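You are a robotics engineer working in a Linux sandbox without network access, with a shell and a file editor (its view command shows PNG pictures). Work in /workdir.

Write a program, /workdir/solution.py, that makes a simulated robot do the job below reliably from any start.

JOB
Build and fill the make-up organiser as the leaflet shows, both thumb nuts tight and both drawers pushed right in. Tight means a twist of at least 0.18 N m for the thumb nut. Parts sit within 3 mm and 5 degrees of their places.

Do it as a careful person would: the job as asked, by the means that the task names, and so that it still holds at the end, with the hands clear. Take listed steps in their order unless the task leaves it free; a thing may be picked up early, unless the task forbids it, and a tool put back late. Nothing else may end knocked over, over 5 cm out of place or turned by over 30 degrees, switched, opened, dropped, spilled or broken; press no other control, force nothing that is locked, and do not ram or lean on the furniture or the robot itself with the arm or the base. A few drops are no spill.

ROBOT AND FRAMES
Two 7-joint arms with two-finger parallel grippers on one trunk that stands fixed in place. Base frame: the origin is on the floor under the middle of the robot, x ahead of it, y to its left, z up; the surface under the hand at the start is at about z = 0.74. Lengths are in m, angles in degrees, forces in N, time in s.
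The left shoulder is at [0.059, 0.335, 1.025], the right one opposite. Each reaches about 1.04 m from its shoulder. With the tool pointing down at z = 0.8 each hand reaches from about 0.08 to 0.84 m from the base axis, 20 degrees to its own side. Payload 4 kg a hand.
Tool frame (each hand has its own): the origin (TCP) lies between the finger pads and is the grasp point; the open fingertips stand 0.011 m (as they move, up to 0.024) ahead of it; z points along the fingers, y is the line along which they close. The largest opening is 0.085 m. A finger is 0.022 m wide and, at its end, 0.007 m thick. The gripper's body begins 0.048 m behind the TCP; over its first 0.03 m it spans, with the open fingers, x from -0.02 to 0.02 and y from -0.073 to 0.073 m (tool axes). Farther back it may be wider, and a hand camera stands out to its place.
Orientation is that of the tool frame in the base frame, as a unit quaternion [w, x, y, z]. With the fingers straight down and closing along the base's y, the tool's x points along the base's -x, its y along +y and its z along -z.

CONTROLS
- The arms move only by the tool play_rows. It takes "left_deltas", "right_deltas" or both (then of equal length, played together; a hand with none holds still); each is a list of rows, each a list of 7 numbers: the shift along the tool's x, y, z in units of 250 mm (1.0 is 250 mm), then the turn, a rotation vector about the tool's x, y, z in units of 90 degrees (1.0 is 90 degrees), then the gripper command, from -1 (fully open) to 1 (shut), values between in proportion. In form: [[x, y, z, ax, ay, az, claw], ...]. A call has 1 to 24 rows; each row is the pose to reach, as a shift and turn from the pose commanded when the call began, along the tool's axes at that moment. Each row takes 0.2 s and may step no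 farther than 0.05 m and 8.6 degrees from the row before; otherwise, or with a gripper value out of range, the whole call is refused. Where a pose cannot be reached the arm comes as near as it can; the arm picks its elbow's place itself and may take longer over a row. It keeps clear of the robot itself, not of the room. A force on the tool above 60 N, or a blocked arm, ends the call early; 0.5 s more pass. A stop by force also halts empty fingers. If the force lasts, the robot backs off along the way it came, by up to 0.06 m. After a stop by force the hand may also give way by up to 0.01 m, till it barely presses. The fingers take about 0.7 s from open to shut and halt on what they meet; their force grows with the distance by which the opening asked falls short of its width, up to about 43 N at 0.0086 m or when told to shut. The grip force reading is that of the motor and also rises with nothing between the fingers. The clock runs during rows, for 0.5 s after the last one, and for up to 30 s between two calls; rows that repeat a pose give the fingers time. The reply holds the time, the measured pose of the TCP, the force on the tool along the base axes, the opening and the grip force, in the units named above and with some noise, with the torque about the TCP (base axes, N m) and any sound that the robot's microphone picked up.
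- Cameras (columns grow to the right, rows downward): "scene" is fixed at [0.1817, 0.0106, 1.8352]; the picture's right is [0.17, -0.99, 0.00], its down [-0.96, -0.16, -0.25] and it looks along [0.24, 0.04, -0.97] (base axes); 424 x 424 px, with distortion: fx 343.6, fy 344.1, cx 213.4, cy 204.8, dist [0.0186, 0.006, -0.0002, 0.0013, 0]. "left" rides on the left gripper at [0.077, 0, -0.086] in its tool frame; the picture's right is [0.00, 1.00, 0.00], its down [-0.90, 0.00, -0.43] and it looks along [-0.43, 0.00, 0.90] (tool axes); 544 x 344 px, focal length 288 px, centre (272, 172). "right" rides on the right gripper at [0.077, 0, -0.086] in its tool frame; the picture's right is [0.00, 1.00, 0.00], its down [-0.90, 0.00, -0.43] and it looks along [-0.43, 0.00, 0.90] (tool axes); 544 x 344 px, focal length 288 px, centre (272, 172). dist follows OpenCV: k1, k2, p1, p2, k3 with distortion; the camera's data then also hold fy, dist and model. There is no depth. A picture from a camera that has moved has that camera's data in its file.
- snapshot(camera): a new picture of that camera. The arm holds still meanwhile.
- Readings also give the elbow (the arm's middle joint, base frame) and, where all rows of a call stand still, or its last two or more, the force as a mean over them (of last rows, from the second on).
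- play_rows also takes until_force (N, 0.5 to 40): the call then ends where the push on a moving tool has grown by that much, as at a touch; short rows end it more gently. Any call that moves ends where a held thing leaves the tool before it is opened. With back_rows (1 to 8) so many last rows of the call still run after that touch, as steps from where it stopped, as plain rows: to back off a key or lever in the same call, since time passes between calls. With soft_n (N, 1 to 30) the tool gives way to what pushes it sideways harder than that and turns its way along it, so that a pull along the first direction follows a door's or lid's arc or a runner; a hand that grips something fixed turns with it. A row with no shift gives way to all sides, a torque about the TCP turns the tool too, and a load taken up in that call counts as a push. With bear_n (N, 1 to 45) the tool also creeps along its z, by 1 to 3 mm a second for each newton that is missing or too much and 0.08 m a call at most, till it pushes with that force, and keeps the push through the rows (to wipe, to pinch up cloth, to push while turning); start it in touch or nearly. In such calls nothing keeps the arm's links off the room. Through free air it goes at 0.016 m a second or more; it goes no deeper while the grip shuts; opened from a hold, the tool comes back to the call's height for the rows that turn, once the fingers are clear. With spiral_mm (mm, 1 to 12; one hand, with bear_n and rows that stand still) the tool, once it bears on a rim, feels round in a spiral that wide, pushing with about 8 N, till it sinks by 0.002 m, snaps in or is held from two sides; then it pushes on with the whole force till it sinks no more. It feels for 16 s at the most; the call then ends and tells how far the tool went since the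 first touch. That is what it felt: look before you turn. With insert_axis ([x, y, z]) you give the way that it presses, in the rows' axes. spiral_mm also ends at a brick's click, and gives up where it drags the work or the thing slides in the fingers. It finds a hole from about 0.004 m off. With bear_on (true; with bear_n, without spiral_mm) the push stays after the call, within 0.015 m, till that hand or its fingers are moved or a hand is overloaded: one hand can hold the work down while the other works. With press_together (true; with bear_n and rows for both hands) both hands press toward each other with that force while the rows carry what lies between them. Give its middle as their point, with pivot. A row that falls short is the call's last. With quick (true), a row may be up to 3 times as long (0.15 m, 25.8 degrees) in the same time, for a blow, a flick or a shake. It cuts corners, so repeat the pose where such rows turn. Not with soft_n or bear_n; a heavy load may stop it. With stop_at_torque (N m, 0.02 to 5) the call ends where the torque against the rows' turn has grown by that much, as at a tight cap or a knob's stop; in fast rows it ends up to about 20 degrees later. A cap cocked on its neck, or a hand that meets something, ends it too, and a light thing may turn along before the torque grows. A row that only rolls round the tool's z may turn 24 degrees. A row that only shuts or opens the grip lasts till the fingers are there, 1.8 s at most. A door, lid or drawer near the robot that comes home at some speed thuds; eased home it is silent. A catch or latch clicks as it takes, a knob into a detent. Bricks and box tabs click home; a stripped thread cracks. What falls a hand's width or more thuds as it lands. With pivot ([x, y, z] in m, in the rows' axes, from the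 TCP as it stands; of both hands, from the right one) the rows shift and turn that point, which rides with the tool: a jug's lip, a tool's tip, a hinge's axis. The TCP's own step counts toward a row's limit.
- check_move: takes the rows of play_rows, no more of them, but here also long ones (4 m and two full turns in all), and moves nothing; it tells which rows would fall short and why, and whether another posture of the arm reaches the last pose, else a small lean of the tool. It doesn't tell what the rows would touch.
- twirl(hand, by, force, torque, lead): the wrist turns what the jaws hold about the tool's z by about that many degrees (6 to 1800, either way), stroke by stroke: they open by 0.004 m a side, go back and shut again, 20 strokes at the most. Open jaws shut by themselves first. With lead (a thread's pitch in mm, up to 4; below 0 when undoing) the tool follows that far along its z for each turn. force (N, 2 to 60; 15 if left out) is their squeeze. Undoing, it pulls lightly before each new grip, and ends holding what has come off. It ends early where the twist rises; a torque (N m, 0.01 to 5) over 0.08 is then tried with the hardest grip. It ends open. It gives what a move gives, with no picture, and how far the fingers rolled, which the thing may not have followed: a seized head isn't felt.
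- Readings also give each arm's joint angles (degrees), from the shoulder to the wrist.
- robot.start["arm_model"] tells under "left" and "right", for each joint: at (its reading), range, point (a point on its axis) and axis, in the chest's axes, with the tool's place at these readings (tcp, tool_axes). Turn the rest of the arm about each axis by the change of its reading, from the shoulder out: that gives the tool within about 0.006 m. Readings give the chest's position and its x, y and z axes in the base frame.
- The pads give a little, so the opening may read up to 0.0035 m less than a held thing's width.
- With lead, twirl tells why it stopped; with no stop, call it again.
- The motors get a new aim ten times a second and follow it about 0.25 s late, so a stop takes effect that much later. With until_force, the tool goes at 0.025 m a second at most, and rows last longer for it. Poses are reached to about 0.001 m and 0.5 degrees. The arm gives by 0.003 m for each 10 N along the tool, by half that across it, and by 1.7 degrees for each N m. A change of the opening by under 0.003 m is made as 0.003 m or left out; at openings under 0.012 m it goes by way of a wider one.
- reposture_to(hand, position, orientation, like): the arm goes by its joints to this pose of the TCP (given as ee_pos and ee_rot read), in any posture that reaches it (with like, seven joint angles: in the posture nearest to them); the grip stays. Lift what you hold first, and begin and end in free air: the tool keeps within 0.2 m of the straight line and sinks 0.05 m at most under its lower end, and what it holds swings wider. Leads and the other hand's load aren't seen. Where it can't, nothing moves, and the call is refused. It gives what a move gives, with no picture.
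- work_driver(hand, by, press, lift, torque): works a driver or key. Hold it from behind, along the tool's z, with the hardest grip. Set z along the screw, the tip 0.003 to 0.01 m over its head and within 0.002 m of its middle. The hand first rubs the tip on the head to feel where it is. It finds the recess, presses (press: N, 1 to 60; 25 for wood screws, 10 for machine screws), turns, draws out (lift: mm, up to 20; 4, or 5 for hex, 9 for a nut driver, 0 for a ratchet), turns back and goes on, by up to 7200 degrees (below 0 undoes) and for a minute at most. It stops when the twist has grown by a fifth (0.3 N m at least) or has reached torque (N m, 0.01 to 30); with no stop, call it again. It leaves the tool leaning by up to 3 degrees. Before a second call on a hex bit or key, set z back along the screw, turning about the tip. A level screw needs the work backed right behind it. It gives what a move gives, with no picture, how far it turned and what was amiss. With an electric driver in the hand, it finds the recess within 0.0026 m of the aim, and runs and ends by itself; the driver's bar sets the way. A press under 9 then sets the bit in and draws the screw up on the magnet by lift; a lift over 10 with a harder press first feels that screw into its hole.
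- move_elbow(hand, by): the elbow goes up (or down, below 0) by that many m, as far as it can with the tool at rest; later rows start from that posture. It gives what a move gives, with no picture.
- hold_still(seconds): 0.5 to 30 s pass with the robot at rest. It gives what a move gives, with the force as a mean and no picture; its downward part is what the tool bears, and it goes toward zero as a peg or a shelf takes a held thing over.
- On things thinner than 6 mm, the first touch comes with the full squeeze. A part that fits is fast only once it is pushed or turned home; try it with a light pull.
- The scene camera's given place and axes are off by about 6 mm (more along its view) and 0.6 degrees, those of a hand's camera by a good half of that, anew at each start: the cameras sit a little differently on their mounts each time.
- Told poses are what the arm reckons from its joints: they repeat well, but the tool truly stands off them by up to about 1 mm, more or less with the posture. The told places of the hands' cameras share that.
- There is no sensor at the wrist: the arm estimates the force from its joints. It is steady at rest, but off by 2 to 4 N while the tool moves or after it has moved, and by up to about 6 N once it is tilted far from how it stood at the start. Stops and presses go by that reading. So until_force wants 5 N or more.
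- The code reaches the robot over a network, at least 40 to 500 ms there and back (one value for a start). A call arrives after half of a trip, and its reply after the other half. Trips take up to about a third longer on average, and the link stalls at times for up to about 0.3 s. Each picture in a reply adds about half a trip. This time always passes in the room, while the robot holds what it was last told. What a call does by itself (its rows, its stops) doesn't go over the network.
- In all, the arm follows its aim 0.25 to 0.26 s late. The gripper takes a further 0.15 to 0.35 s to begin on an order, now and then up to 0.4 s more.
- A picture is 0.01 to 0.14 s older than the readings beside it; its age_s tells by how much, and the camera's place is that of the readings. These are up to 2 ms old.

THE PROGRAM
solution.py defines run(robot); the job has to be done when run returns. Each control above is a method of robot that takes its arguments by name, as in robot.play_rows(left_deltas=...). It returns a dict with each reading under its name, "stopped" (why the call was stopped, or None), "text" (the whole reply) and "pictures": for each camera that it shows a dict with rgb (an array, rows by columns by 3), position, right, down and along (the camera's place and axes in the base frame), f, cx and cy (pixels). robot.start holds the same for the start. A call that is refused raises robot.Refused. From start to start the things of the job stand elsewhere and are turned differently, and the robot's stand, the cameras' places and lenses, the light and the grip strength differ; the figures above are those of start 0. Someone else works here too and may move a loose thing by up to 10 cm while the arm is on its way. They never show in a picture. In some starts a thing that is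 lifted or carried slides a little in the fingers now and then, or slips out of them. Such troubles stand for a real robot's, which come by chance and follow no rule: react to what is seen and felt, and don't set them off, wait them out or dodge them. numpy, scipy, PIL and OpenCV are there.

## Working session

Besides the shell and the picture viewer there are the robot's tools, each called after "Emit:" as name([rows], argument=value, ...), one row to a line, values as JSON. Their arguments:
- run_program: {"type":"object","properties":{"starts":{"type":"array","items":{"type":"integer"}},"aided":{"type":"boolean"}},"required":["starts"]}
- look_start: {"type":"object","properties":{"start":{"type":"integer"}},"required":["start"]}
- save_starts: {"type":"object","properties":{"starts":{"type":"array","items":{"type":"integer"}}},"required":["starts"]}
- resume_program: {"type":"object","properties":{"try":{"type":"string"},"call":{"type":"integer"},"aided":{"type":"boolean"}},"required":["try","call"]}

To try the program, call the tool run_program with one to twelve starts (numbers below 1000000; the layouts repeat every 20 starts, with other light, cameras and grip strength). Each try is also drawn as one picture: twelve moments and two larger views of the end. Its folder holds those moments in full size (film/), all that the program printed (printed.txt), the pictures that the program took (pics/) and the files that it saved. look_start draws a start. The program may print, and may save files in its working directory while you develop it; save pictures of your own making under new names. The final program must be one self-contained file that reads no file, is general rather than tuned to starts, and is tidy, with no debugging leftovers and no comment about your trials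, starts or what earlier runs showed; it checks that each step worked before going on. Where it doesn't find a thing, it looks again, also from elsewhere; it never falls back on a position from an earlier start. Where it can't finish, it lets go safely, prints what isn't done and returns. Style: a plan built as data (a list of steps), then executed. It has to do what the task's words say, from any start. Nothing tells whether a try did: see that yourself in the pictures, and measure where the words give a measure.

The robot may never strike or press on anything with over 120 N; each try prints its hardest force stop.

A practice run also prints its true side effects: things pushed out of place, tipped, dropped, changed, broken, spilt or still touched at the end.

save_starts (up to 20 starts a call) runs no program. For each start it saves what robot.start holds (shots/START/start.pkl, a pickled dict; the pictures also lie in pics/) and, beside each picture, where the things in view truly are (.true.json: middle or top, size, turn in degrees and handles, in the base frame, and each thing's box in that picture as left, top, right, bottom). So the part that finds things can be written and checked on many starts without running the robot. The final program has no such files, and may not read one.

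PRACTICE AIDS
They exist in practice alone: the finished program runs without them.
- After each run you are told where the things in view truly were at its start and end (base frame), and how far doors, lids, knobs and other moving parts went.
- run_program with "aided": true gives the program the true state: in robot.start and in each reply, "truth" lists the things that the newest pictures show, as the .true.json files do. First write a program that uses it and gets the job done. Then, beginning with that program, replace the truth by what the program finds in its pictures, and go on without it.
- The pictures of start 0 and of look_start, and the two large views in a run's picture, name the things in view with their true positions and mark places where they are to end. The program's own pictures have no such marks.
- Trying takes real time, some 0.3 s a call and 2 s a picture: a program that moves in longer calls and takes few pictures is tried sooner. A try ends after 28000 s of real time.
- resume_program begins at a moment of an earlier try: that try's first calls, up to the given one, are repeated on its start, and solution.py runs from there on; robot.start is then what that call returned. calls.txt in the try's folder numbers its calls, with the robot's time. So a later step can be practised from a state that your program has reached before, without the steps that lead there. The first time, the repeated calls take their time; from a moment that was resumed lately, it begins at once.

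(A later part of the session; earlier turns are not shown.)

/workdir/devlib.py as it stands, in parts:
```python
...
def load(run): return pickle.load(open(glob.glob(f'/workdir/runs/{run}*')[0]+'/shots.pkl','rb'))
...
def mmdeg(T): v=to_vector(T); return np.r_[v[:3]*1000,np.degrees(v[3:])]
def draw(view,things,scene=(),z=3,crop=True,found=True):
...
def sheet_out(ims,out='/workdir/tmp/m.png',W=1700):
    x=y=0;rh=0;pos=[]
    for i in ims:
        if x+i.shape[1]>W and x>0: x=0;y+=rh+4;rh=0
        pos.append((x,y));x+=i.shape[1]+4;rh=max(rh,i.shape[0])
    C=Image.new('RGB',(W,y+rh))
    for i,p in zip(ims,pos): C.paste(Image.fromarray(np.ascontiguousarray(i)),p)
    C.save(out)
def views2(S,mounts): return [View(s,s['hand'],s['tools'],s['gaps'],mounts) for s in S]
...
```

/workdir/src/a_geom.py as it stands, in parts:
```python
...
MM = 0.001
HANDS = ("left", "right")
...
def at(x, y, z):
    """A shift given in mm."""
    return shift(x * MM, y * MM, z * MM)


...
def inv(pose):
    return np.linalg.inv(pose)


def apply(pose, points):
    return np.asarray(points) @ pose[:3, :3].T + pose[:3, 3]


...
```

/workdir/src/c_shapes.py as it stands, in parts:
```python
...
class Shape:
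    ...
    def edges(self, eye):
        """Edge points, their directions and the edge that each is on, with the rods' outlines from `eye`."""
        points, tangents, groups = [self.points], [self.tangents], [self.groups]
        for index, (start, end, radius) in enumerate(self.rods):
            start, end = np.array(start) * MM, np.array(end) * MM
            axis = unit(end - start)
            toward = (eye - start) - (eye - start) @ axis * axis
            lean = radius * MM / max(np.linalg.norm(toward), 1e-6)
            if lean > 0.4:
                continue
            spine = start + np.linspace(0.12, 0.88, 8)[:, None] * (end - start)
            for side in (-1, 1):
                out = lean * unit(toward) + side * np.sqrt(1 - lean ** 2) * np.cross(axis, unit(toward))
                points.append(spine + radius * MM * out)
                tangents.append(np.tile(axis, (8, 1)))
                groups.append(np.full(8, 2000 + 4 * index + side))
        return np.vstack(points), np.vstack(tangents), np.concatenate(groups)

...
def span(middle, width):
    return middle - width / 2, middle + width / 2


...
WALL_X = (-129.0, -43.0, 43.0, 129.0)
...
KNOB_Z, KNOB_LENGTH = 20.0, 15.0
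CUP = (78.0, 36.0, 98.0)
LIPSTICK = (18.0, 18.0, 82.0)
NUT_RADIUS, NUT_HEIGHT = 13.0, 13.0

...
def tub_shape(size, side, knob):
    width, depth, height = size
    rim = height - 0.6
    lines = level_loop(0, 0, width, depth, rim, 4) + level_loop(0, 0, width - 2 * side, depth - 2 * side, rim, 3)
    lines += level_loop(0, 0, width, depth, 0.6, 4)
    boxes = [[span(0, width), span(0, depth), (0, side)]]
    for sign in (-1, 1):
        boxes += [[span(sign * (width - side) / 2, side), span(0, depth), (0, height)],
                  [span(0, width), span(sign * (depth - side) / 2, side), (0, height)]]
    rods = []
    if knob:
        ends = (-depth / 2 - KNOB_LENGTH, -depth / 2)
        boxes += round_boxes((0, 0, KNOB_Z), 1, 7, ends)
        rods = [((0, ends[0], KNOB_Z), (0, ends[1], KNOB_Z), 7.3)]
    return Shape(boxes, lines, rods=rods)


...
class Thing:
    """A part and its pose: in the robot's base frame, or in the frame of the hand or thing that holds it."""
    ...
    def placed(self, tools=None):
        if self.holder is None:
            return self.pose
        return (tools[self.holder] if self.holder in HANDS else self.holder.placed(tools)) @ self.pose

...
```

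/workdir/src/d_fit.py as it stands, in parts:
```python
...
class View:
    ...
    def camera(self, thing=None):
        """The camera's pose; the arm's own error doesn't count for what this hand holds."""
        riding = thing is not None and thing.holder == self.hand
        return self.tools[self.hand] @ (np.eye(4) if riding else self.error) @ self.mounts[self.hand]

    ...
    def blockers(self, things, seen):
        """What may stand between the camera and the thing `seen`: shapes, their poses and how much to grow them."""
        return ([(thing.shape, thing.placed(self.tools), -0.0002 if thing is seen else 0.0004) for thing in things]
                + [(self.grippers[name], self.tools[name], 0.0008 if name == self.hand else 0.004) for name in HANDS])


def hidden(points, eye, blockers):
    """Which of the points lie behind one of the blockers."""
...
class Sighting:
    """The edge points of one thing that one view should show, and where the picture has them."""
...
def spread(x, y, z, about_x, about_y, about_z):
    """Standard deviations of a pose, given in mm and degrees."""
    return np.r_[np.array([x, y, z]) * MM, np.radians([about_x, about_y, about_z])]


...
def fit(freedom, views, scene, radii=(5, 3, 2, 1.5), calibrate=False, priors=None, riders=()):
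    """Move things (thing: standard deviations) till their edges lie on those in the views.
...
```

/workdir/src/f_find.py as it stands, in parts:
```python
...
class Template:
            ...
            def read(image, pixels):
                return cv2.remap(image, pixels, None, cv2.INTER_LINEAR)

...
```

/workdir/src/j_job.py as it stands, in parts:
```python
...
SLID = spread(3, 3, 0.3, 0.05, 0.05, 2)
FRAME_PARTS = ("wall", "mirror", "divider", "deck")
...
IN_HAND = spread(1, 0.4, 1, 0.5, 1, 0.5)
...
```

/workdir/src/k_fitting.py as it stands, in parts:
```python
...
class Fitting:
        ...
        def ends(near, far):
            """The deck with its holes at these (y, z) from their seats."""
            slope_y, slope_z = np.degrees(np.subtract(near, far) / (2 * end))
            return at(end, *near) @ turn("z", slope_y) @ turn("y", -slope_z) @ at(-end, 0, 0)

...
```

View /workdir/tmp/m.png

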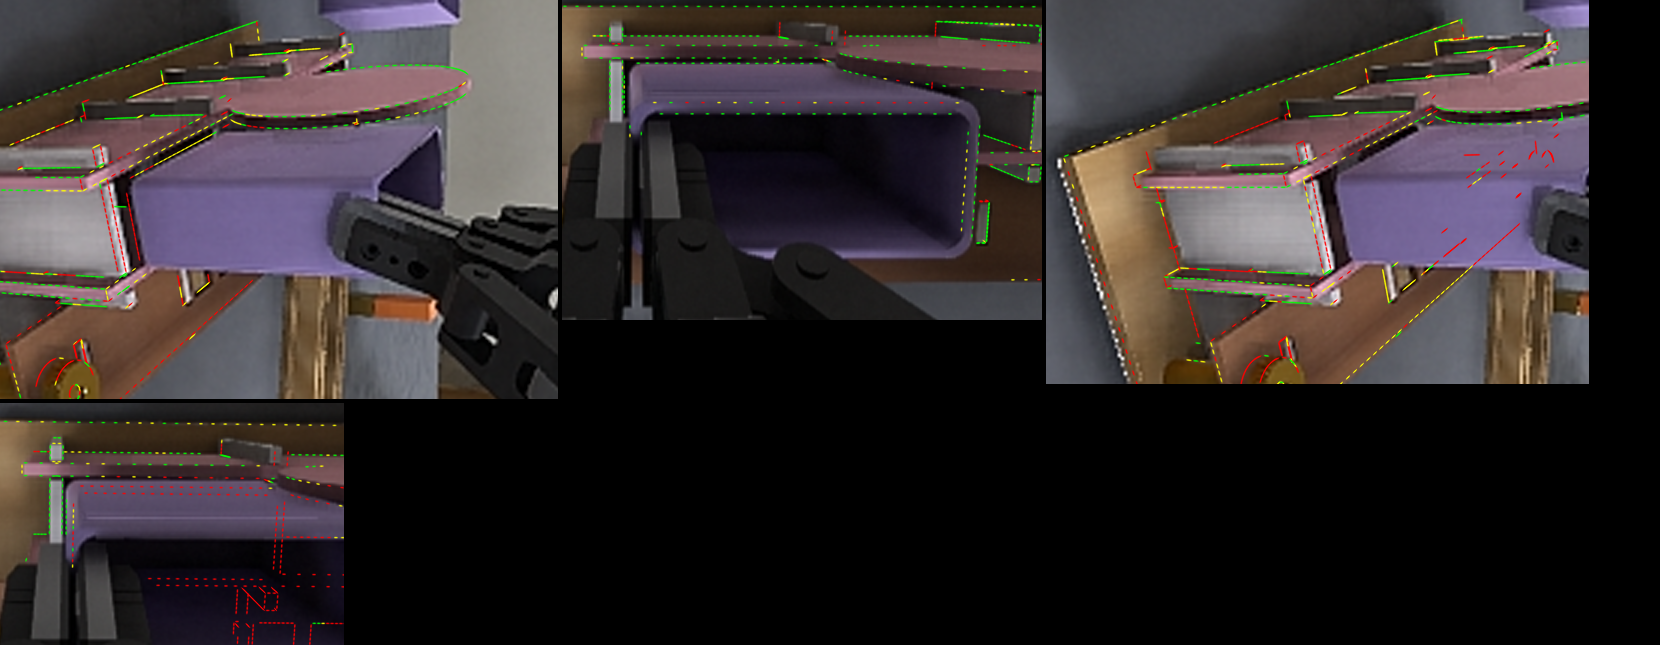

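```bash
cd /workdir && cat devlib.py | head -70; cat > t22.py <<'E'
from devlib import *
S=load('018')
def world(s):
    th=[Thing(k,p,c) for k,c,p,h in s['things']]
    for t,(k,c,p,h) in zip(th,s['things']): t.holder=th[h] if isinstance(h,int) else h
    return th
i=[k for k,s in enumerate(S) if s['call']==544][0]
th=world(S[i+2]); vs=views2(S[i:i+2],S[i]['mounts'])
cup=[t for t in th if t.holder in HANDS][0]
for v in vs:
    s=Sighting(cup,v,th); print(v.hand,len(s.points),np.unique(s.groups))
    pose=cup.placed(v.tools); eye=v.camera(cup)[:3,3]
    for k,(sh,p,g) in enumerate(v.blockers(th,cup)):
        h=hidden(apply(pose,cup.shape.points),eye,[(sh,p,g)])
        if h.any(): print('  ',k,th[k].kind if k<len(th) else 'hand',h.sum(),len(h))
E
OMP_NUM_THREADS=1 python t22.py
```

```text
import glob,pickle,sys,time
from PIL import Image
for f in sorted(glob.glob('/workdir/src/*.py')): exec(compile(open(f).read(),f,'exec'),globals())
np.set_printoptions(precision=3,suppress=True,linewidth=180)
def quat_R(q): return Rotation.from_quat([q[1],q[2],q[3],q[0]]).as_matrix()
def load(run): return pickle.load(open(glob.glob(f'/workdir/runs/{run}*')[0]+'/shots.pkl','rb'))
def camT(p):
    return frame(p['position'],Rotation.from_matrix(np.array([p['right'],p['down'],p['along']]).T).as_matrix())
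def toolT(r,h): return frame(r[h+'_ee_pos'],quat_R(r[h+'_ee_rot']))
def told_mounts(S):
    M={}
    for h in HANDS:
        v=[to_vector(inv(CAMERA_MOUNT)@inv(toolT(s['read'],h))@camT(s)) for s in S if s['hand']==h]
        if v: M[h]=CAMERA_MOUNT@from_vector(np.mean(v,0))
    return M
def mkviews(S,M,mounts):
    V=[]
    for s in S:
        h=s['hand']
        if h+'_ee_pos' in s['read']:
            tools={k:toolT(s['read'],k) for k in HANDS}; gaps={k:s['read'][k+'_finger_gap'] for k in HANDS}
        else:
            tools={k:shift(0,0,3) for k in HANDS}; gaps={k:0.085 for k in HANDS}
        tools[h]=camT(s)@inv(M[h]); V.append(View(s,h,tools,gaps,mounts))
    return V
def mmdeg(T): v=to_vector(T); return np.r_[v[:3]*1000,np.degrees(v[3:])]
def draw(view,things,scene=(),z=3,crop=True,found=True):
    im=cv2.resize(view.rgb.astype(np.uint8),None,fx=z,fy=z,interpolation=cv2.INTER_CUBIC); allp=[]
    for t in things:
        s=Sighting(t,view,list(scene)+[o for o in things if o not in scene])
        if not len(s.points): continue
        s.search(2); m=s.misses(); allp.append(s.pixels)
        for p,a,e,st in zip(s.pixels,s.along,m,s.strength):
            c=(0,255,0) if st>0 and abs(e)<0.5 else (255,255,0) if st>0 and abs(e)<1 else (255,0,0)
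            p0=((p-a*0.7+.5)*z-.5)*16;p1=((p+a*0.7+.5)*z-.5)*16
            cv2.line(im,tuple(int(x) for x in p0),tuple(int(x) for x in p1),c,1,cv2.LINE_AA,4)
    if crop and allp:
        P=np.vstack(allp); lo=np.maximum(P.min(0)-15,0).astype(int)*z; hi=(P.max(0)+15).astype(int)*z
        im=im[lo[1]:hi[1],lo[0]:hi[0]]
    return im[::-1,::-1]
def sheet_out(ims,out='/workdir/tmp/m.png',W=1700):
    x=y=0;rh=0;pos=[]
    for i in ims:
        if x+i.shape[1]>W and x>0: x=0;y+=rh+4;rh=0
        pos.append((x,y));x+=i.shape[1]+4;rh=max(rh,i.shape[0])
    C=Image.new('RGB',(W,y+rh))
    for i,p in zip(ims,pos): C.paste(Image.fromarray(np.ascontiguousarray(i)),p)
    C.save(out)
def views2(S,mounts): return [View(s,s['hand'],s['tools'],s['gaps'],mounts) for s in S]
def per_line(thing,views,scene=(),radius=2,only=None,minn=8):
    acc={}
    for v in views:
        s=Sighting(thing,v,list(scene))
        if not len(s.points): continue
        s.search(radius); m=s.misses(); J=s.slopes(s.relative)[:,:3]
        for g,j,e,st in zip(s.groups,J,m,s.strength):
            if st>0.5: acc.setdefault(g,[]).append(np.r_[j*MM,e])
    out={}
    for g in sorted(acc):
        a=np.array(acc[g])
        if len(a)<minn: continue
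        w=np.ones(len(a))
        for k in range(8):
            x=np.linalg.solve((a[:,:3]*w[:,None]).T@a[:,:3]+np.eye(3)*0.02*len(a),(a[:,:3]*w[:,None]).T@a[:,3]); r=a[:,3]-a[:,:3]@x; w=1/(1+(r/0.5)**2)
        ln=thing.shape.lines[g-1] if g-1<len(thing.shape.lines) else g
        out[g]=(ln,x,len(a),np.median(np.abs(r)))
    return out
def report(out):
    for g,(ln,x,n,r) in out.items():
        print(g,(str(np.round(ln[0],1))+str(np.round(ln[1],1))).replace(' ',',').replace(',,',',').replace(',,',',') if not np.isscalar(ln) else '',np.round(x,2),n,'%.2f'%r)
left 34 [10 11]
   13 cup 34 200
   22 hand 68 200
right 97 [ 2  3  4  6  7  8 10 11]
   13 cup 34 200
   22 hand 77 200
```

```bash
cd /workdir && cat > t22.py <<'E'
from devlib import *
S=load('018')
def world(s):
    th=[Thing(k,p,c) for k,c,p,h in s['things']]
    for t,(k,c,p,h) in zip(th,s['things']): t.holder=th[h] if isinstance(h,int) else h
    return th
ims=[]
for c in (540,544,550,556,562,568,574,584,588,612,616,680,684,688,694):
    i=[k for k,s in enumerate(S) if s['call']==c][0]
    th=world(S[i+2]); vs=views2(S[i:i+2],S[i]['mounts']); base=th[0]
    w0=world(S[i]); k=[j for j,t in enumerate(w0) if t.holder in HANDS][0]; cup=th[k]
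    if cup.holder not in HANDS: cup.holder,cup.pose=w0[k].holder,w0[k].pose
    before=mmdeg(inv(base.pose)@cup.placed(vs[1].tools))
    riders=[t for t in th if t.holder is base and t.kind in FRAME_PARTS]
    sh=fit({cup:IN_HAND,base:SLID},vs,th,(5,3,2,1.5),riders=riders)
    print(c,before[:3].round(2),mmdeg(inv(base.pose)@cup.placed(vs[1].tools))[:3].round(2),np.round(list(sh.values()),2),mmdeg(vs[0].error).round(2))
    if c in (544,588): ims+=[draw(v,[cup,base]+riders,th,z=3,crop=False)[::-1,::-1][100:800,400:1230] for v in vs]
sheet_out(ims)
E
OMP_NUM_THREADS=1 python t22.py
```

```text
540 [-87.53  29.1   93.89] [-87.45  28.93  93.49] [0.89 0.9 ] [ 0.04 -1.37 -1.    0.08  0.11  0.1 ]
544 [-86.62  29.47  81.55] [-86.75  29.39  81.2 ] [0.87 0.9 ] [-0.36 -1.67 -0.66  0.05  0.15  0.07]
550 [-82.23  30.51  74.61] [-82.19  30.41  74.63] [0.87 0.9 ] [ 0.18 -1.84 -0.3   0.03  0.09  0.09]
556 [-80.65  29.68  73.51] [-80.62  29.73  72.97] [0.86 0.89] [-0.14 -2.01 -0.32  0.04  0.1   0.07]
562 [-83.65  29.01  72.81] [-83.32  28.95  72.7 ] [0.86 0.9 ] [ 0.2  -1.76  0.08  0.02  0.1   0.06]
568 [-86.84  29.74  73.67] [-87.16  29.78  75.2 ] [0.85 0.85] [ 0.08 -1.89 -0.84  0.04  0.09  0.4 ]
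574 [-87.3   29.82  72.95] [-86.94  29.64  72.48] [0.82 0.88] [-0.73 -0.89 -1.47  0.1   0.22  0.45]
584 [-87.45  29.78  90.7 ] [-87.44  29.6   90.65] [0.84 0.88] [ 0.2  -1.08 -1.4   0.12  0.13  0.24]
588 [-86.52  30.66  82.05] [-87.08  30.39  81.98] [0.85 0.88] [ 0.03 -1.19 -1.55  0.08  0.11  0.24]
612 [85.67 30.08 92.16] [85.64 30.33 93.22] [0.88 0.84] [-0.55  1.32 -0.02  0.09  0.09  0.08]
616 [86.42 30.17 81.09] [86.17 30.56 82.23] [0.87 0.84] [-0.38  1.19 -0.19  0.04  0.13  0.08]
680 [-27.63 -30.87  64.9 ] [-27.58 -30.94  65.04] [0.91 0.84] [-0.11  0.73 -0.7  -0.15 -0.38  0.1 ]
684 [-26.87 -30.85  51.85] [-26.44 -30.64  51.09] [0.8  0.83] [-0.81  0.81 -0.63 -0.17 -0.27  0.02]
688 [-31.62 -31.28   4.7 ] [-31.13 -31.49   3.54] [0.84 0.76] [-0.91  2.25 -0.7  -0.07 -0.2  -0.01]
694 [-24.87 -32.03   0.7 ] [-24.74 -31.54  -0.75] [0.92 0.83] [ 0.65  1.51 -1.06 -0.25 -0.48  0.01]
```

View /workdir/tmp/m.png

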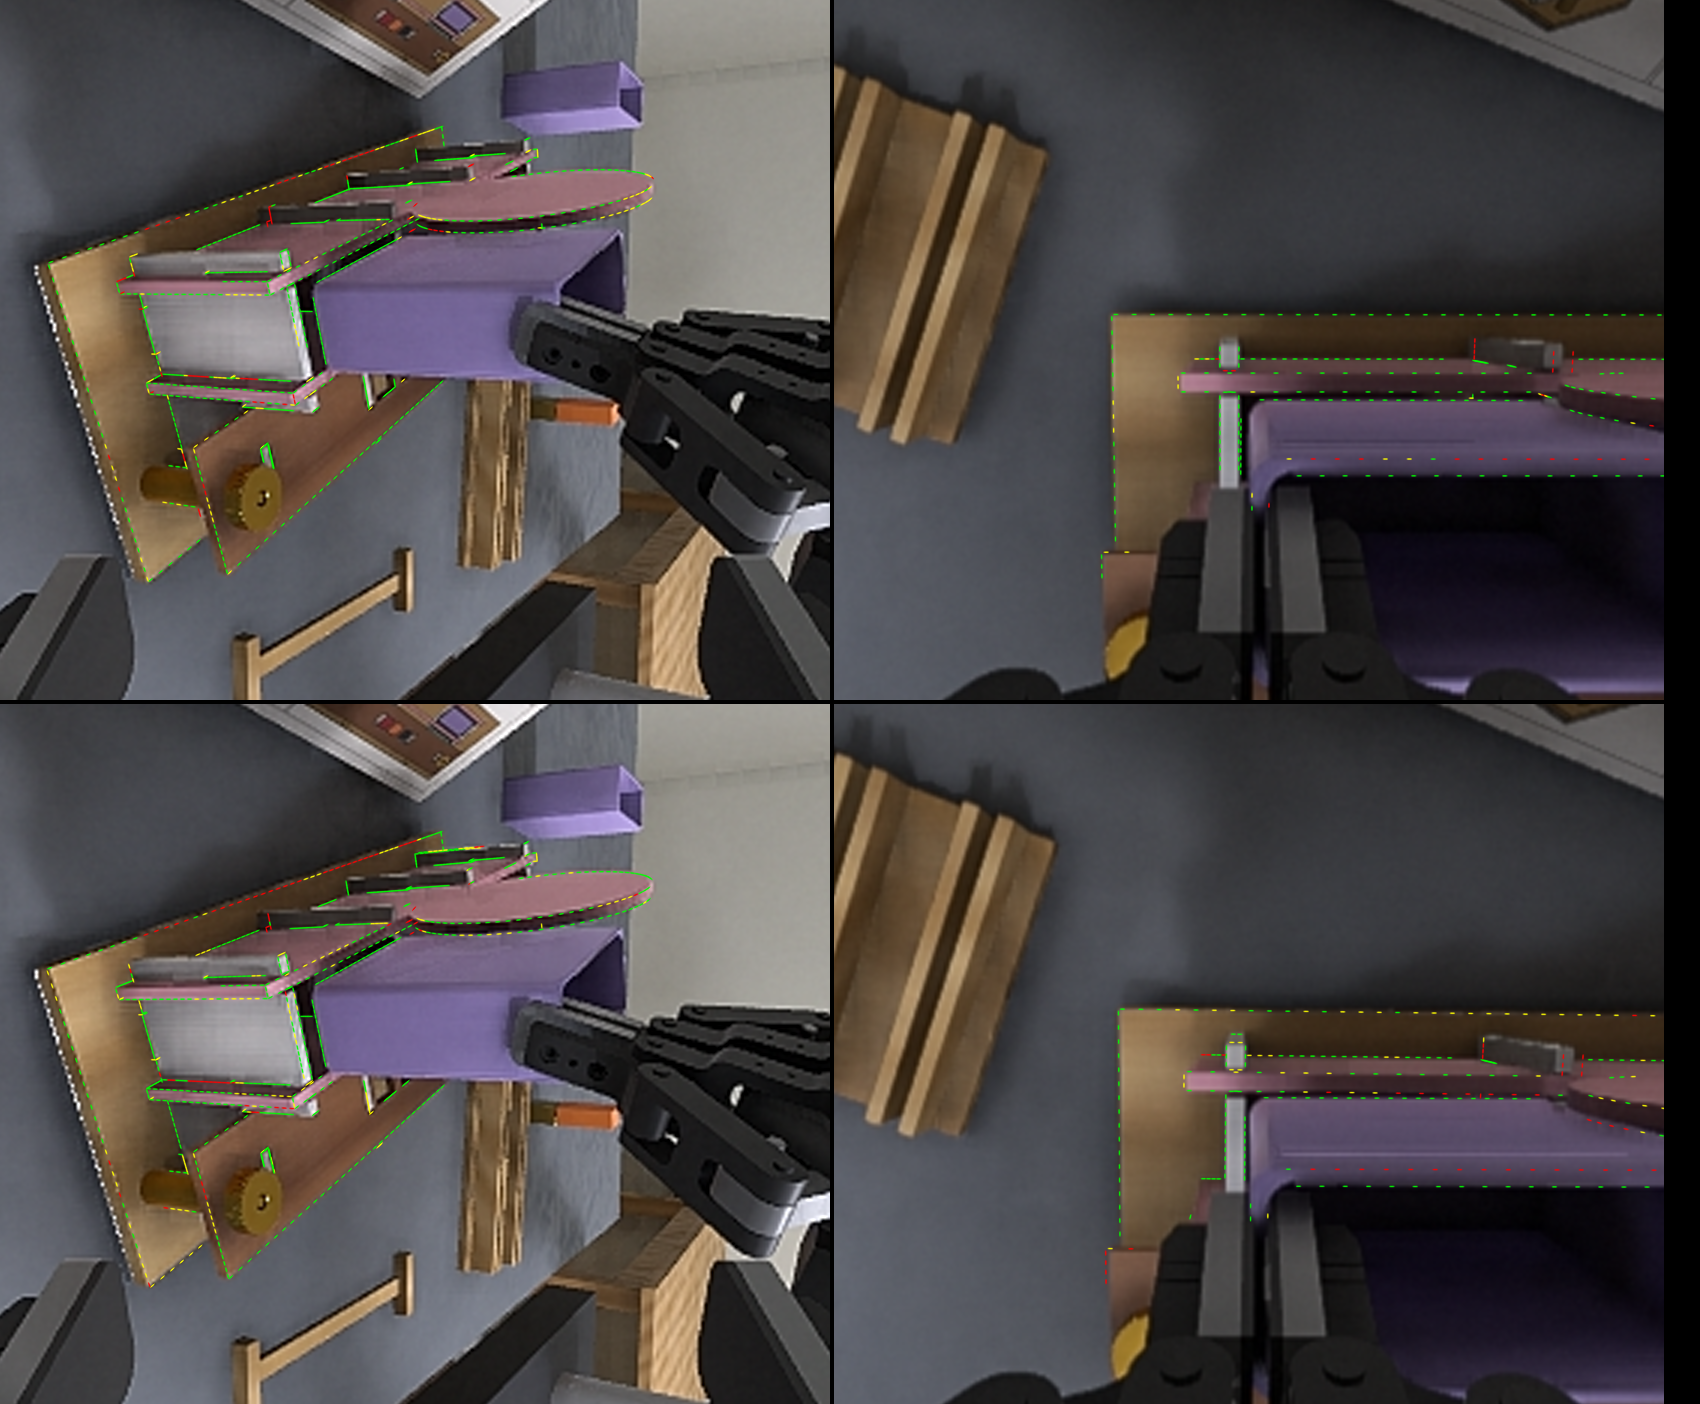

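```bash
cd /workdir && cat > t22.py <<'E'
from devlib import *
S=load('018')
def world(s):
    th=[Thing(k,p,c) for k,c,p,h in s['things']]
    for t,(k,c,p,h) in zip(th,s['things']): t.holder=th[h] if isinstance(h,int) else h
    return th
ims=[]
for c in (437,484,488,540,544,588,594,612,616,622,680,684):
    i=min(range(len(S)),key=lambda k:abs(S[k]['call']-c))
    if S[i+1]['call']!=S[i]['call']+1: i-=1
    th=world(S[i]); vs=views2(S[i:i+2],S[i]['mounts']); base=th[0]
    riders=[t for t in th if t.holder is base and t.kind in FRAME_PARTS]
    sh=fit({base:SLID},vs,th,(5,3,2,1.5),riders=riders)
    walls=sorted([t for t in riders if t.kind=='wall'],key=lambda t:t.pose[0,3]); pan=[t for t in riders if t.kind in('mirror','divider')]
    fr={base:SLID,**{w:spread(.3,.3,.2,.1,1.5,.3) for w in walls},**{p:spread(1,.5,.3,1,.2,.2) for p in pan}}
    sh=fit(fr,vs,th,(4,3,2,1.5),riders=riders)
    print(c,[(apply(w.pose,(0,.03,.075))[0]*1000-x).round(1) for w,x in zip(walls,WALL_X)],[(apply(p.pose,(0,0,.075))[1]*1000).round(1) for p in pan],np.round(list(sh.values()),2))
    if c in (544,616): ims+=[draw(vs[1],walls,th,z=5,crop=True)[::-1,::-1][:700,:1700]]
sheet_out(ims)
E
OMP_NUM_THREADS=1 python t22.py
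```

```text
437 [np.float64(0.4), np.float64(7.3), np.float64(0.6), np.float64(0.1)] [np.float64(51.6), np.float64(7.9)] [0.94 0.92 0.51 0.89 0.91 1.   0.94]
484 [np.float64(-0.1), np.float64(1.5), np.float64(0.6), np.float64(0.4)] [np.float64(51.7), np.float64(8.1)] [0.94 0.94 0.64 0.89 0.9  0.9  0.97]
488 [np.float64(-0.0), np.float64(1.0), np.float64(0.6), np.float64(0.4)] [np.float64(51.7), np.float64(8.1)] [0.92 0.9  0.67 0.89 0.86 0.91 0.94]
540 [np.float64(0.3), np.float64(-2.0), np.float64(0.1), np.float64(-0.2)] [np.float64(51.6), np.float64(7.9)] [0.9  0.94 0.73 0.94 0.95 0.92 0.92]
544 [np.float64(0.2), np.float64(-2.6), np.float64(-0.1), np.float64(-0.3)] [np.float64(51.6), np.float64(8.0)] [0.9  0.94 0.61 0.95 0.88 0.94 0.91]
588 [np.float64(-0.1), np.float64(-2.2), np.float64(-0.0), np.float64(-0.6)] [np.float64(51.7), np.float64(7.4)] [0.88 0.99 0.74 0.92 0.89 0.92 0.86]
594 [np.float64(-0.2), np.float64(1.5), np.float64(-0.7), np.float64(-0.3)] [np.float64(51.9), np.float64(7.7)] [0.91 0.98 0.64 0.95 0.8  0.96 0.89]
612 [np.float64(0.3), np.float64(-1.4), np.float64(-0.3), np.float64(-2.5)] [np.float64(51.9), np.float64(7.8)] [0.88 0.   0.39 0.95 0.95 0.86 1.  ]
616 [np.float64(0.3), np.float64(-1.2), np.float64(-0.2), np.float64(-2.1)] [np.float64(51.8), np.float64(7.6)] [0.92 0.   0.39 0.96 0.87 0.83 0.98]
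622 [np.float64(0.3), np.float64(-1.2), np.float64(-0.4), np.float64(-0.6)] [np.float64(51.8), np.float64(7.6)] [0.95 0.   0.61 0.95 0.97 0.87 0.99]
680 [np.float64(-0.6), np.float64(-2.9), np.float64(0.2), np.float64(-0.1)] [np.float64(51.8), np.float64(7.6)] [0.91 0.85 0.65 0.9  0.94 0.83 0.98]
684 [np.float64(-0.5), np.float64(-2.9), np.float64(0.3), np.float64(0.0)] [np.float64(51.8), np.float64(7.7)] [0.94 0.85 0.72 0.92 0.92 0.8  1.  ]
```

View /workdir/tmp/m.png

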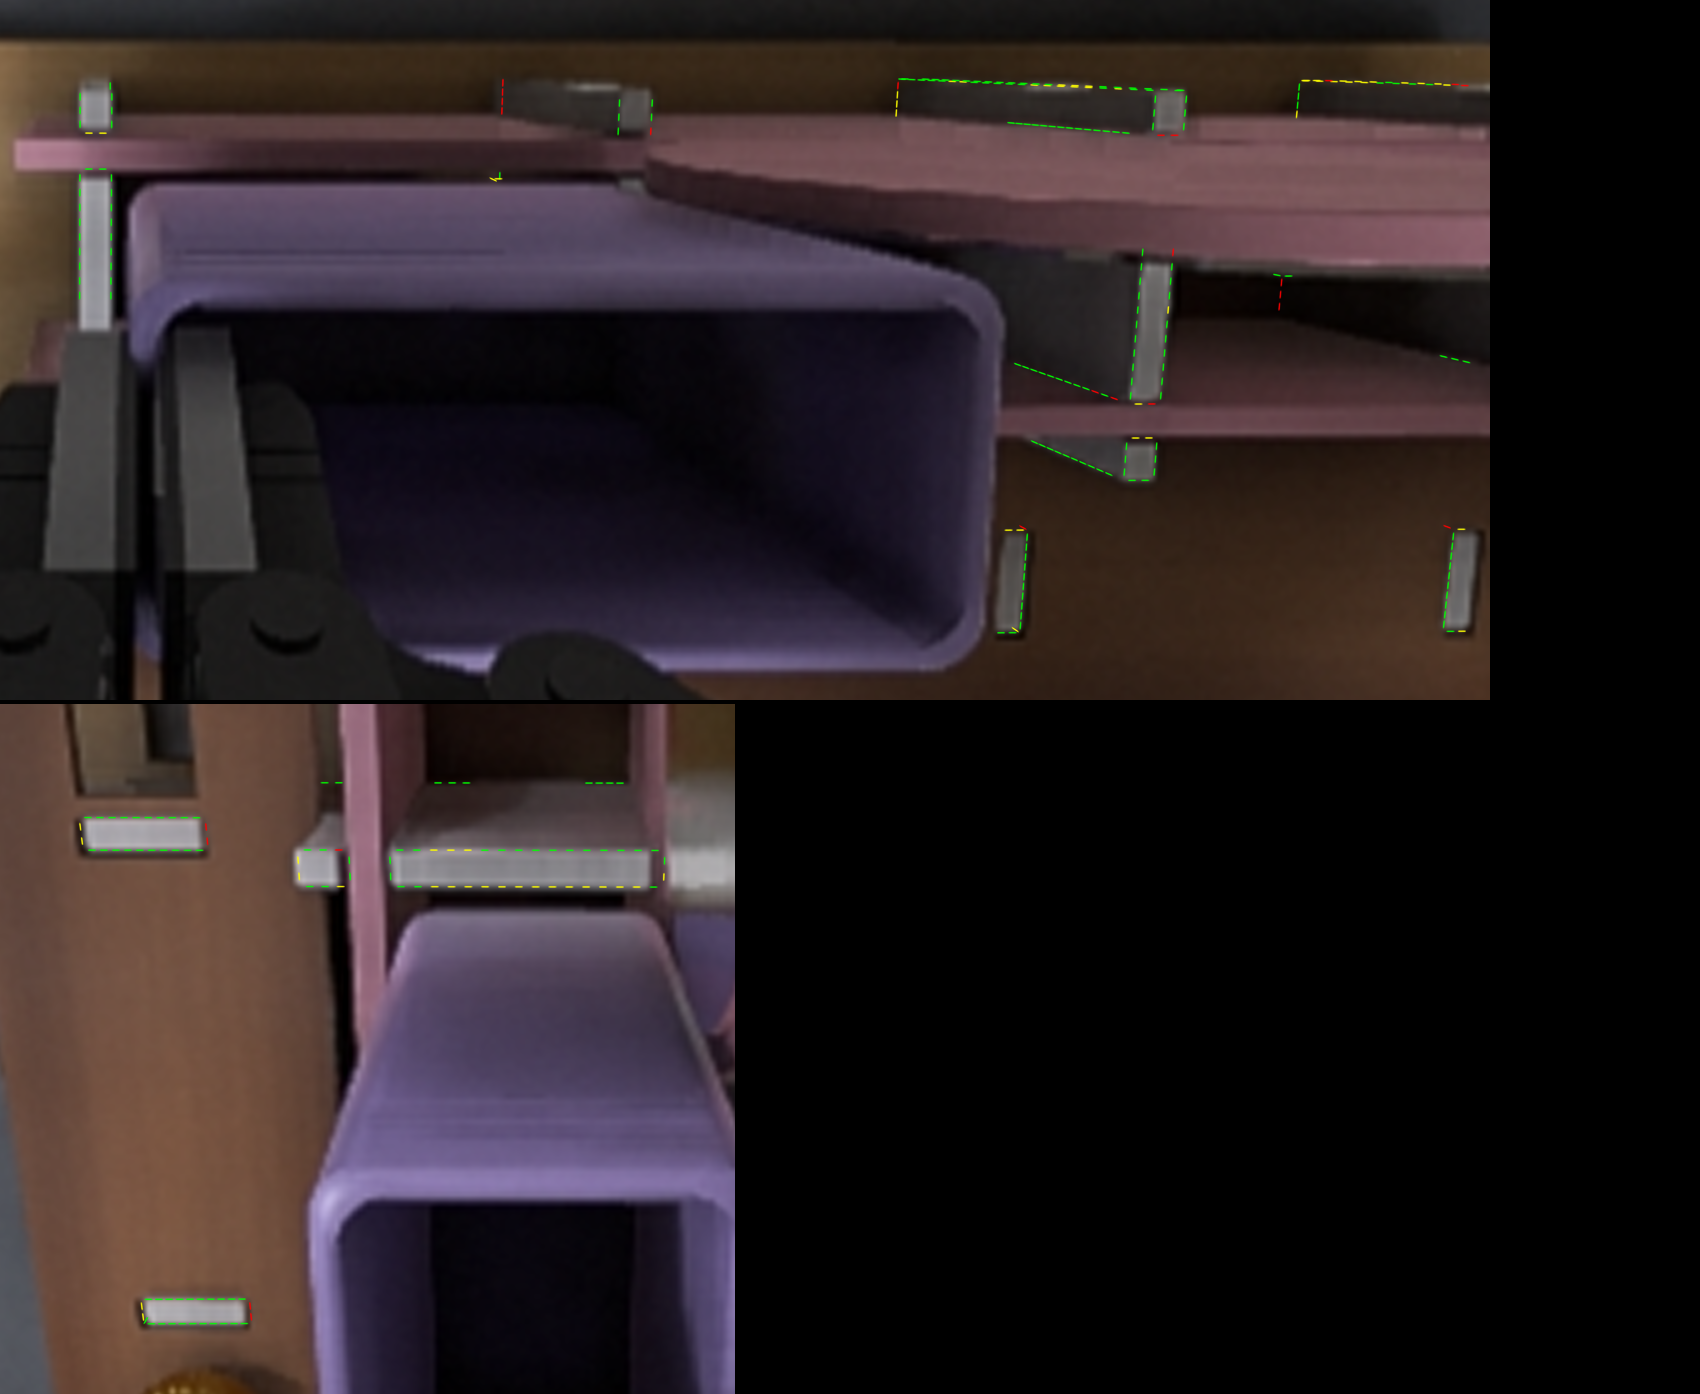

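```bash
cd /workdir && cat > t22.py <<'E'
from devlib import *
S=load('018')
s=S[60]
for k,c,p,h in s['things']: print(k,c,h,mmdeg(p).round(1))
E
OMP_NUM_THREADS=1 python t22.py; tail -30 runs/018*/printed.txt
```

```text
base pine None [516.  151.2 755.3  -0.8   0.4 -72.4]
deck cherry 0 [  0. -31.  40.   0.   0.   0.]
deck rest None None [323.6 128.8 737.6   0.    0.   90.7]
leaflet white None [662.2 232.1 741.5 -22.   23.  -90.9]
panel rack oak None [ 398.7 -105.1  737.7   -0.    -0.   173.8]
mirror pink 0 [ 0.1 52.   1.2  0.4 -0.3 -0. ]
divider pink 0 [  0.4   8.    0.7   0.1  -0.5 179.9]
wall rack oak None [522.8 455.7 738.2   0.1  -0.1 -92. ]
wall white 0 [129.1   0.5   0.6   0.3  -0.1   0.3]
wall white 0 [42.7  0.2  0.4  0.4  0.6  0.2]
wall white 0 [-42.6   0.6   6.7   1.3  -0.3  -0.1]
wall white 0 [-129.2   -0.2    0.3    0.     0.3   -0.1]
cup purple None [ 682.1 -169.7  740.6   -0.    -0.   -92. ]
cup purple 0 [-86.  30.   0.  -0.  -0.  -0.]
drawer green 0 [-86.  -23.5   0.   -0.    0.    0. ]
drawer green 0 [ 86.  -23.5   0.    0.    0.   -0. ]
lipstick red None [ 442.6 -345.5  738.9   -0.4    0.2  122.8]
lipstick orange None [ 416.1 -220.2  739.3   -0.4    0.   101.8]
nut gold 0 [-152.  -31.   45.   -0.   -0.  -15.]
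nut gold 0 [152. -31.  45.  -0.  -0. -15.]
lipstick black None [ 486.3 -288.7  738.6   -0.5    0.2  155.5]
Trouble("the red lipstick doesn't go in")
```

```bash
cd /workdir && cp -r src tmp/src_018 && python - <<'E'
import re
def sub(f,a,b):
    s=open(f).read(); assert a in s,(f,a); open(f,'w').write(s.replace(a,b,1))
sub('src/c_shapes.py','''    boxes = [[span(0, width), span(0, depth), (0, side)]]
    for sign in (-1, 1):
        boxes += [[span(sign * (width - side) / 2, side), span(0, depth), (0, height)],
                  [span(0, width), span(sign * (depth - side) / 2, side), (0, height)]]
    rods = []
''','''    boxes = [[span(0, width - 3), span(0, depth - 3), (0, side)]]
    for sign in (-1, 1):
        boxes += [[span(sign * (width - side) / 2, side), span(0, depth - 2 * CORNER), (0, height)],
                  [span(0, width - 2 * CORNER), span(sign * (depth - side) / 2, side), (0, height)]]
    rods = []
    for x, y in product((-1, 1), (-1, 1)):
        boxes.append([span(x * (width / 2 - 3.6), 4), span(y * (depth / 2 - 3.6), 4), (0, height)])
        axis = (x * (width / 2 - CORNER), y * (depth / 2 - CORNER))
        rods.append(((*axis, 0), (*axis, height), CORNER, (x, y, 0)))
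''')
sub('src/c_shapes.py','rods = [((0, ends[0], KNOB_Z), (0, ends[1], KNOB_Z), 7.3)]','rods.append(((0, ends[0], KNOB_Z), (0, ends[1], KNOB_Z), 7.3))')
sub('src/c_shapes.py','CUP = (78.0, 36.0, 98.0)\n','CUP = (78.0, 36.0, 98.0)\nCORNER = 5.0\n')
sub('src/c_shapes.py','''        """Edge points, their directions and the edge that each is on, with the rods' outlines from `eye`."""
''','''        """Edge points, their directions and the edge that each is on, with the rods' outlines from `eye`.

        A rod that only rounds off a corner names the quarter in which it shows.
        """
''')
sub('src/c_shapes.py','for index, (start, end, radius) in enumerate(self.rods):','for index, (start, end, radius, *quarter) in enumerate(self.rods):')
sub('src/c_shapes.py','''                points.append(spine + radius * MM * out)
''','''                if (out * quarter < 0).any() if quarter else False:
                    continue
                points.append(spine + radius * MM * out)
''')
sub('src/c_shapes.py','if (out * quarter < 0).any() if quarter else False:','if quarter and (out * quarter < 0).any():')
E
cat > t22.py <<'E'
from devlib import *
S=load('018')
def world(s):
    th=[Thing(k,p,c) for k,c,p,h in s['things']]
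    for t,(k,c,p,h) in zip(th,s['things']): t.holder=th[h] if isinstance(h,int) else h
    th[10].pose=at(-43,0,0)
    return th
ims=[]
for c in (540,544,550,556,562,568,574,584,588,612,616,437,441,484,488):
    i=[k for k,s in enumerate(S) if s['call']==c][0]
    th=world(S[i+2]); vs=views2(S[i:i+2],S[i]['mounts']); base=th[0]
    w0=world(S[i]); k=[j for j,t in enumerate(w0) if t.holder in HANDS][0]; cup=th[k]
    if cup.holder not in HANDS: cup.holder,cup.pose=w0[k].holder,w0[k].pose
    before=mmdeg(inv(base.pose)@cup.placed(vs[1].tools))
    riders=[t for t in th if t.holder is base and t.kind in FRAME_PARTS]
    sh=fit({cup:IN_HAND,base:SLID},vs,th,(5,3,2,1.5),riders=riders)
    print(c,before[:3].round(2),mmdeg(inv(base.pose)@cup.placed(vs[1].tools))[:3].round(2),np.round(list(sh.values()),2),mmdeg(vs[0].error).round(2))
    if c in (544,616,488): ims+=[draw(v,[cup],th,z=3,crop=True)[::-1,::-1] for v in vs]
sheet_out(ims)
E
OMP_NUM_THREADS=1 python t22.py
```

```text
540 [-87.53  29.1   93.89] [-87.48  28.92  93.64] [0.93 0.92] [ 0.27 -1.23 -0.97  0.1   0.08  0.12]
544 [-86.62  29.47  81.55] [-86.72  29.49  81.33] [0.97 0.91] [-0.34 -1.58 -0.59  0.07  0.14  0.07]
550 [-82.23  30.51  74.61] [-82.11  30.35  74.1 ] [0.87 0.91] [ 0.24 -1.59 -0.27  0.08  0.08  0.13]
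556 [-80.65  29.68  73.51] [-79.45  29.54  71.81] [0.78 0.91] [-0.04 -1.66 -0.32  0.1   0.09  0.09]
562 [-83.65  29.01  72.81] [-82.31  29.31  73.33] [0.78 0.92] [ 0.04 -1.77  0.24  0.04  0.12  0.09]
568 [-86.84  29.74  73.67] [-86.4   29.88  75.12] [0.81 0.87] [ 0.08 -1.81 -1.08  0.05  0.1   0.5 ]
574 [-87.3   29.82  72.95] [-85.88  29.77  72.02] [0.81 0.88] [-0.59 -0.62 -1.68  0.13  0.21  0.53]
584 [-87.45  29.78  90.7 ] [-87.52  29.68  90.93] [0.81 0.89] [ 0.31 -1.01 -1.44  0.14  0.12  0.25]
588 [-86.52  30.66  82.05] [-87.16  30.5   82.17] [0.85 0.89] [-0.05 -1.15 -1.58  0.09  0.12  0.27]
612 [85.67 30.08 92.16] [85.7  30.48 93.02] [0.9  0.86] [ 0.64  1.35 -0.74  0.06 -0.12  0.01]
616 [86.42 30.17 81.09] [86.29 30.76 82.01] [0.86 0.86] [ 0.81  1.07 -0.81 -0.01 -0.1   0.07]
437 [-85.25 -93.4   37.99] [-85.55 -93.55  36.01] [0.86 0.92] [-1.73  1.66  0.69  0.24  0.05 -0.32]
441 [-85.27 -93.15  25.21] [-85.64 -93.2   23.32] [0.86 0.92] [-1.75  1.59  0.31  0.25  0.01 -0.29]
484 [ 85.9  -94.91  35.64] [ 85.14 -93.5   35.17] [0.83 0.91] [-0.16  0.91 -0.07 -0.08  0.14 -0.21]
488 [ 86.91 -94.75  25.16] [ 87.08 -94.8   25.12] [0.9 0.9] [ 0.14  1.18  0.14 -0.07  0.11 -0.21]
```

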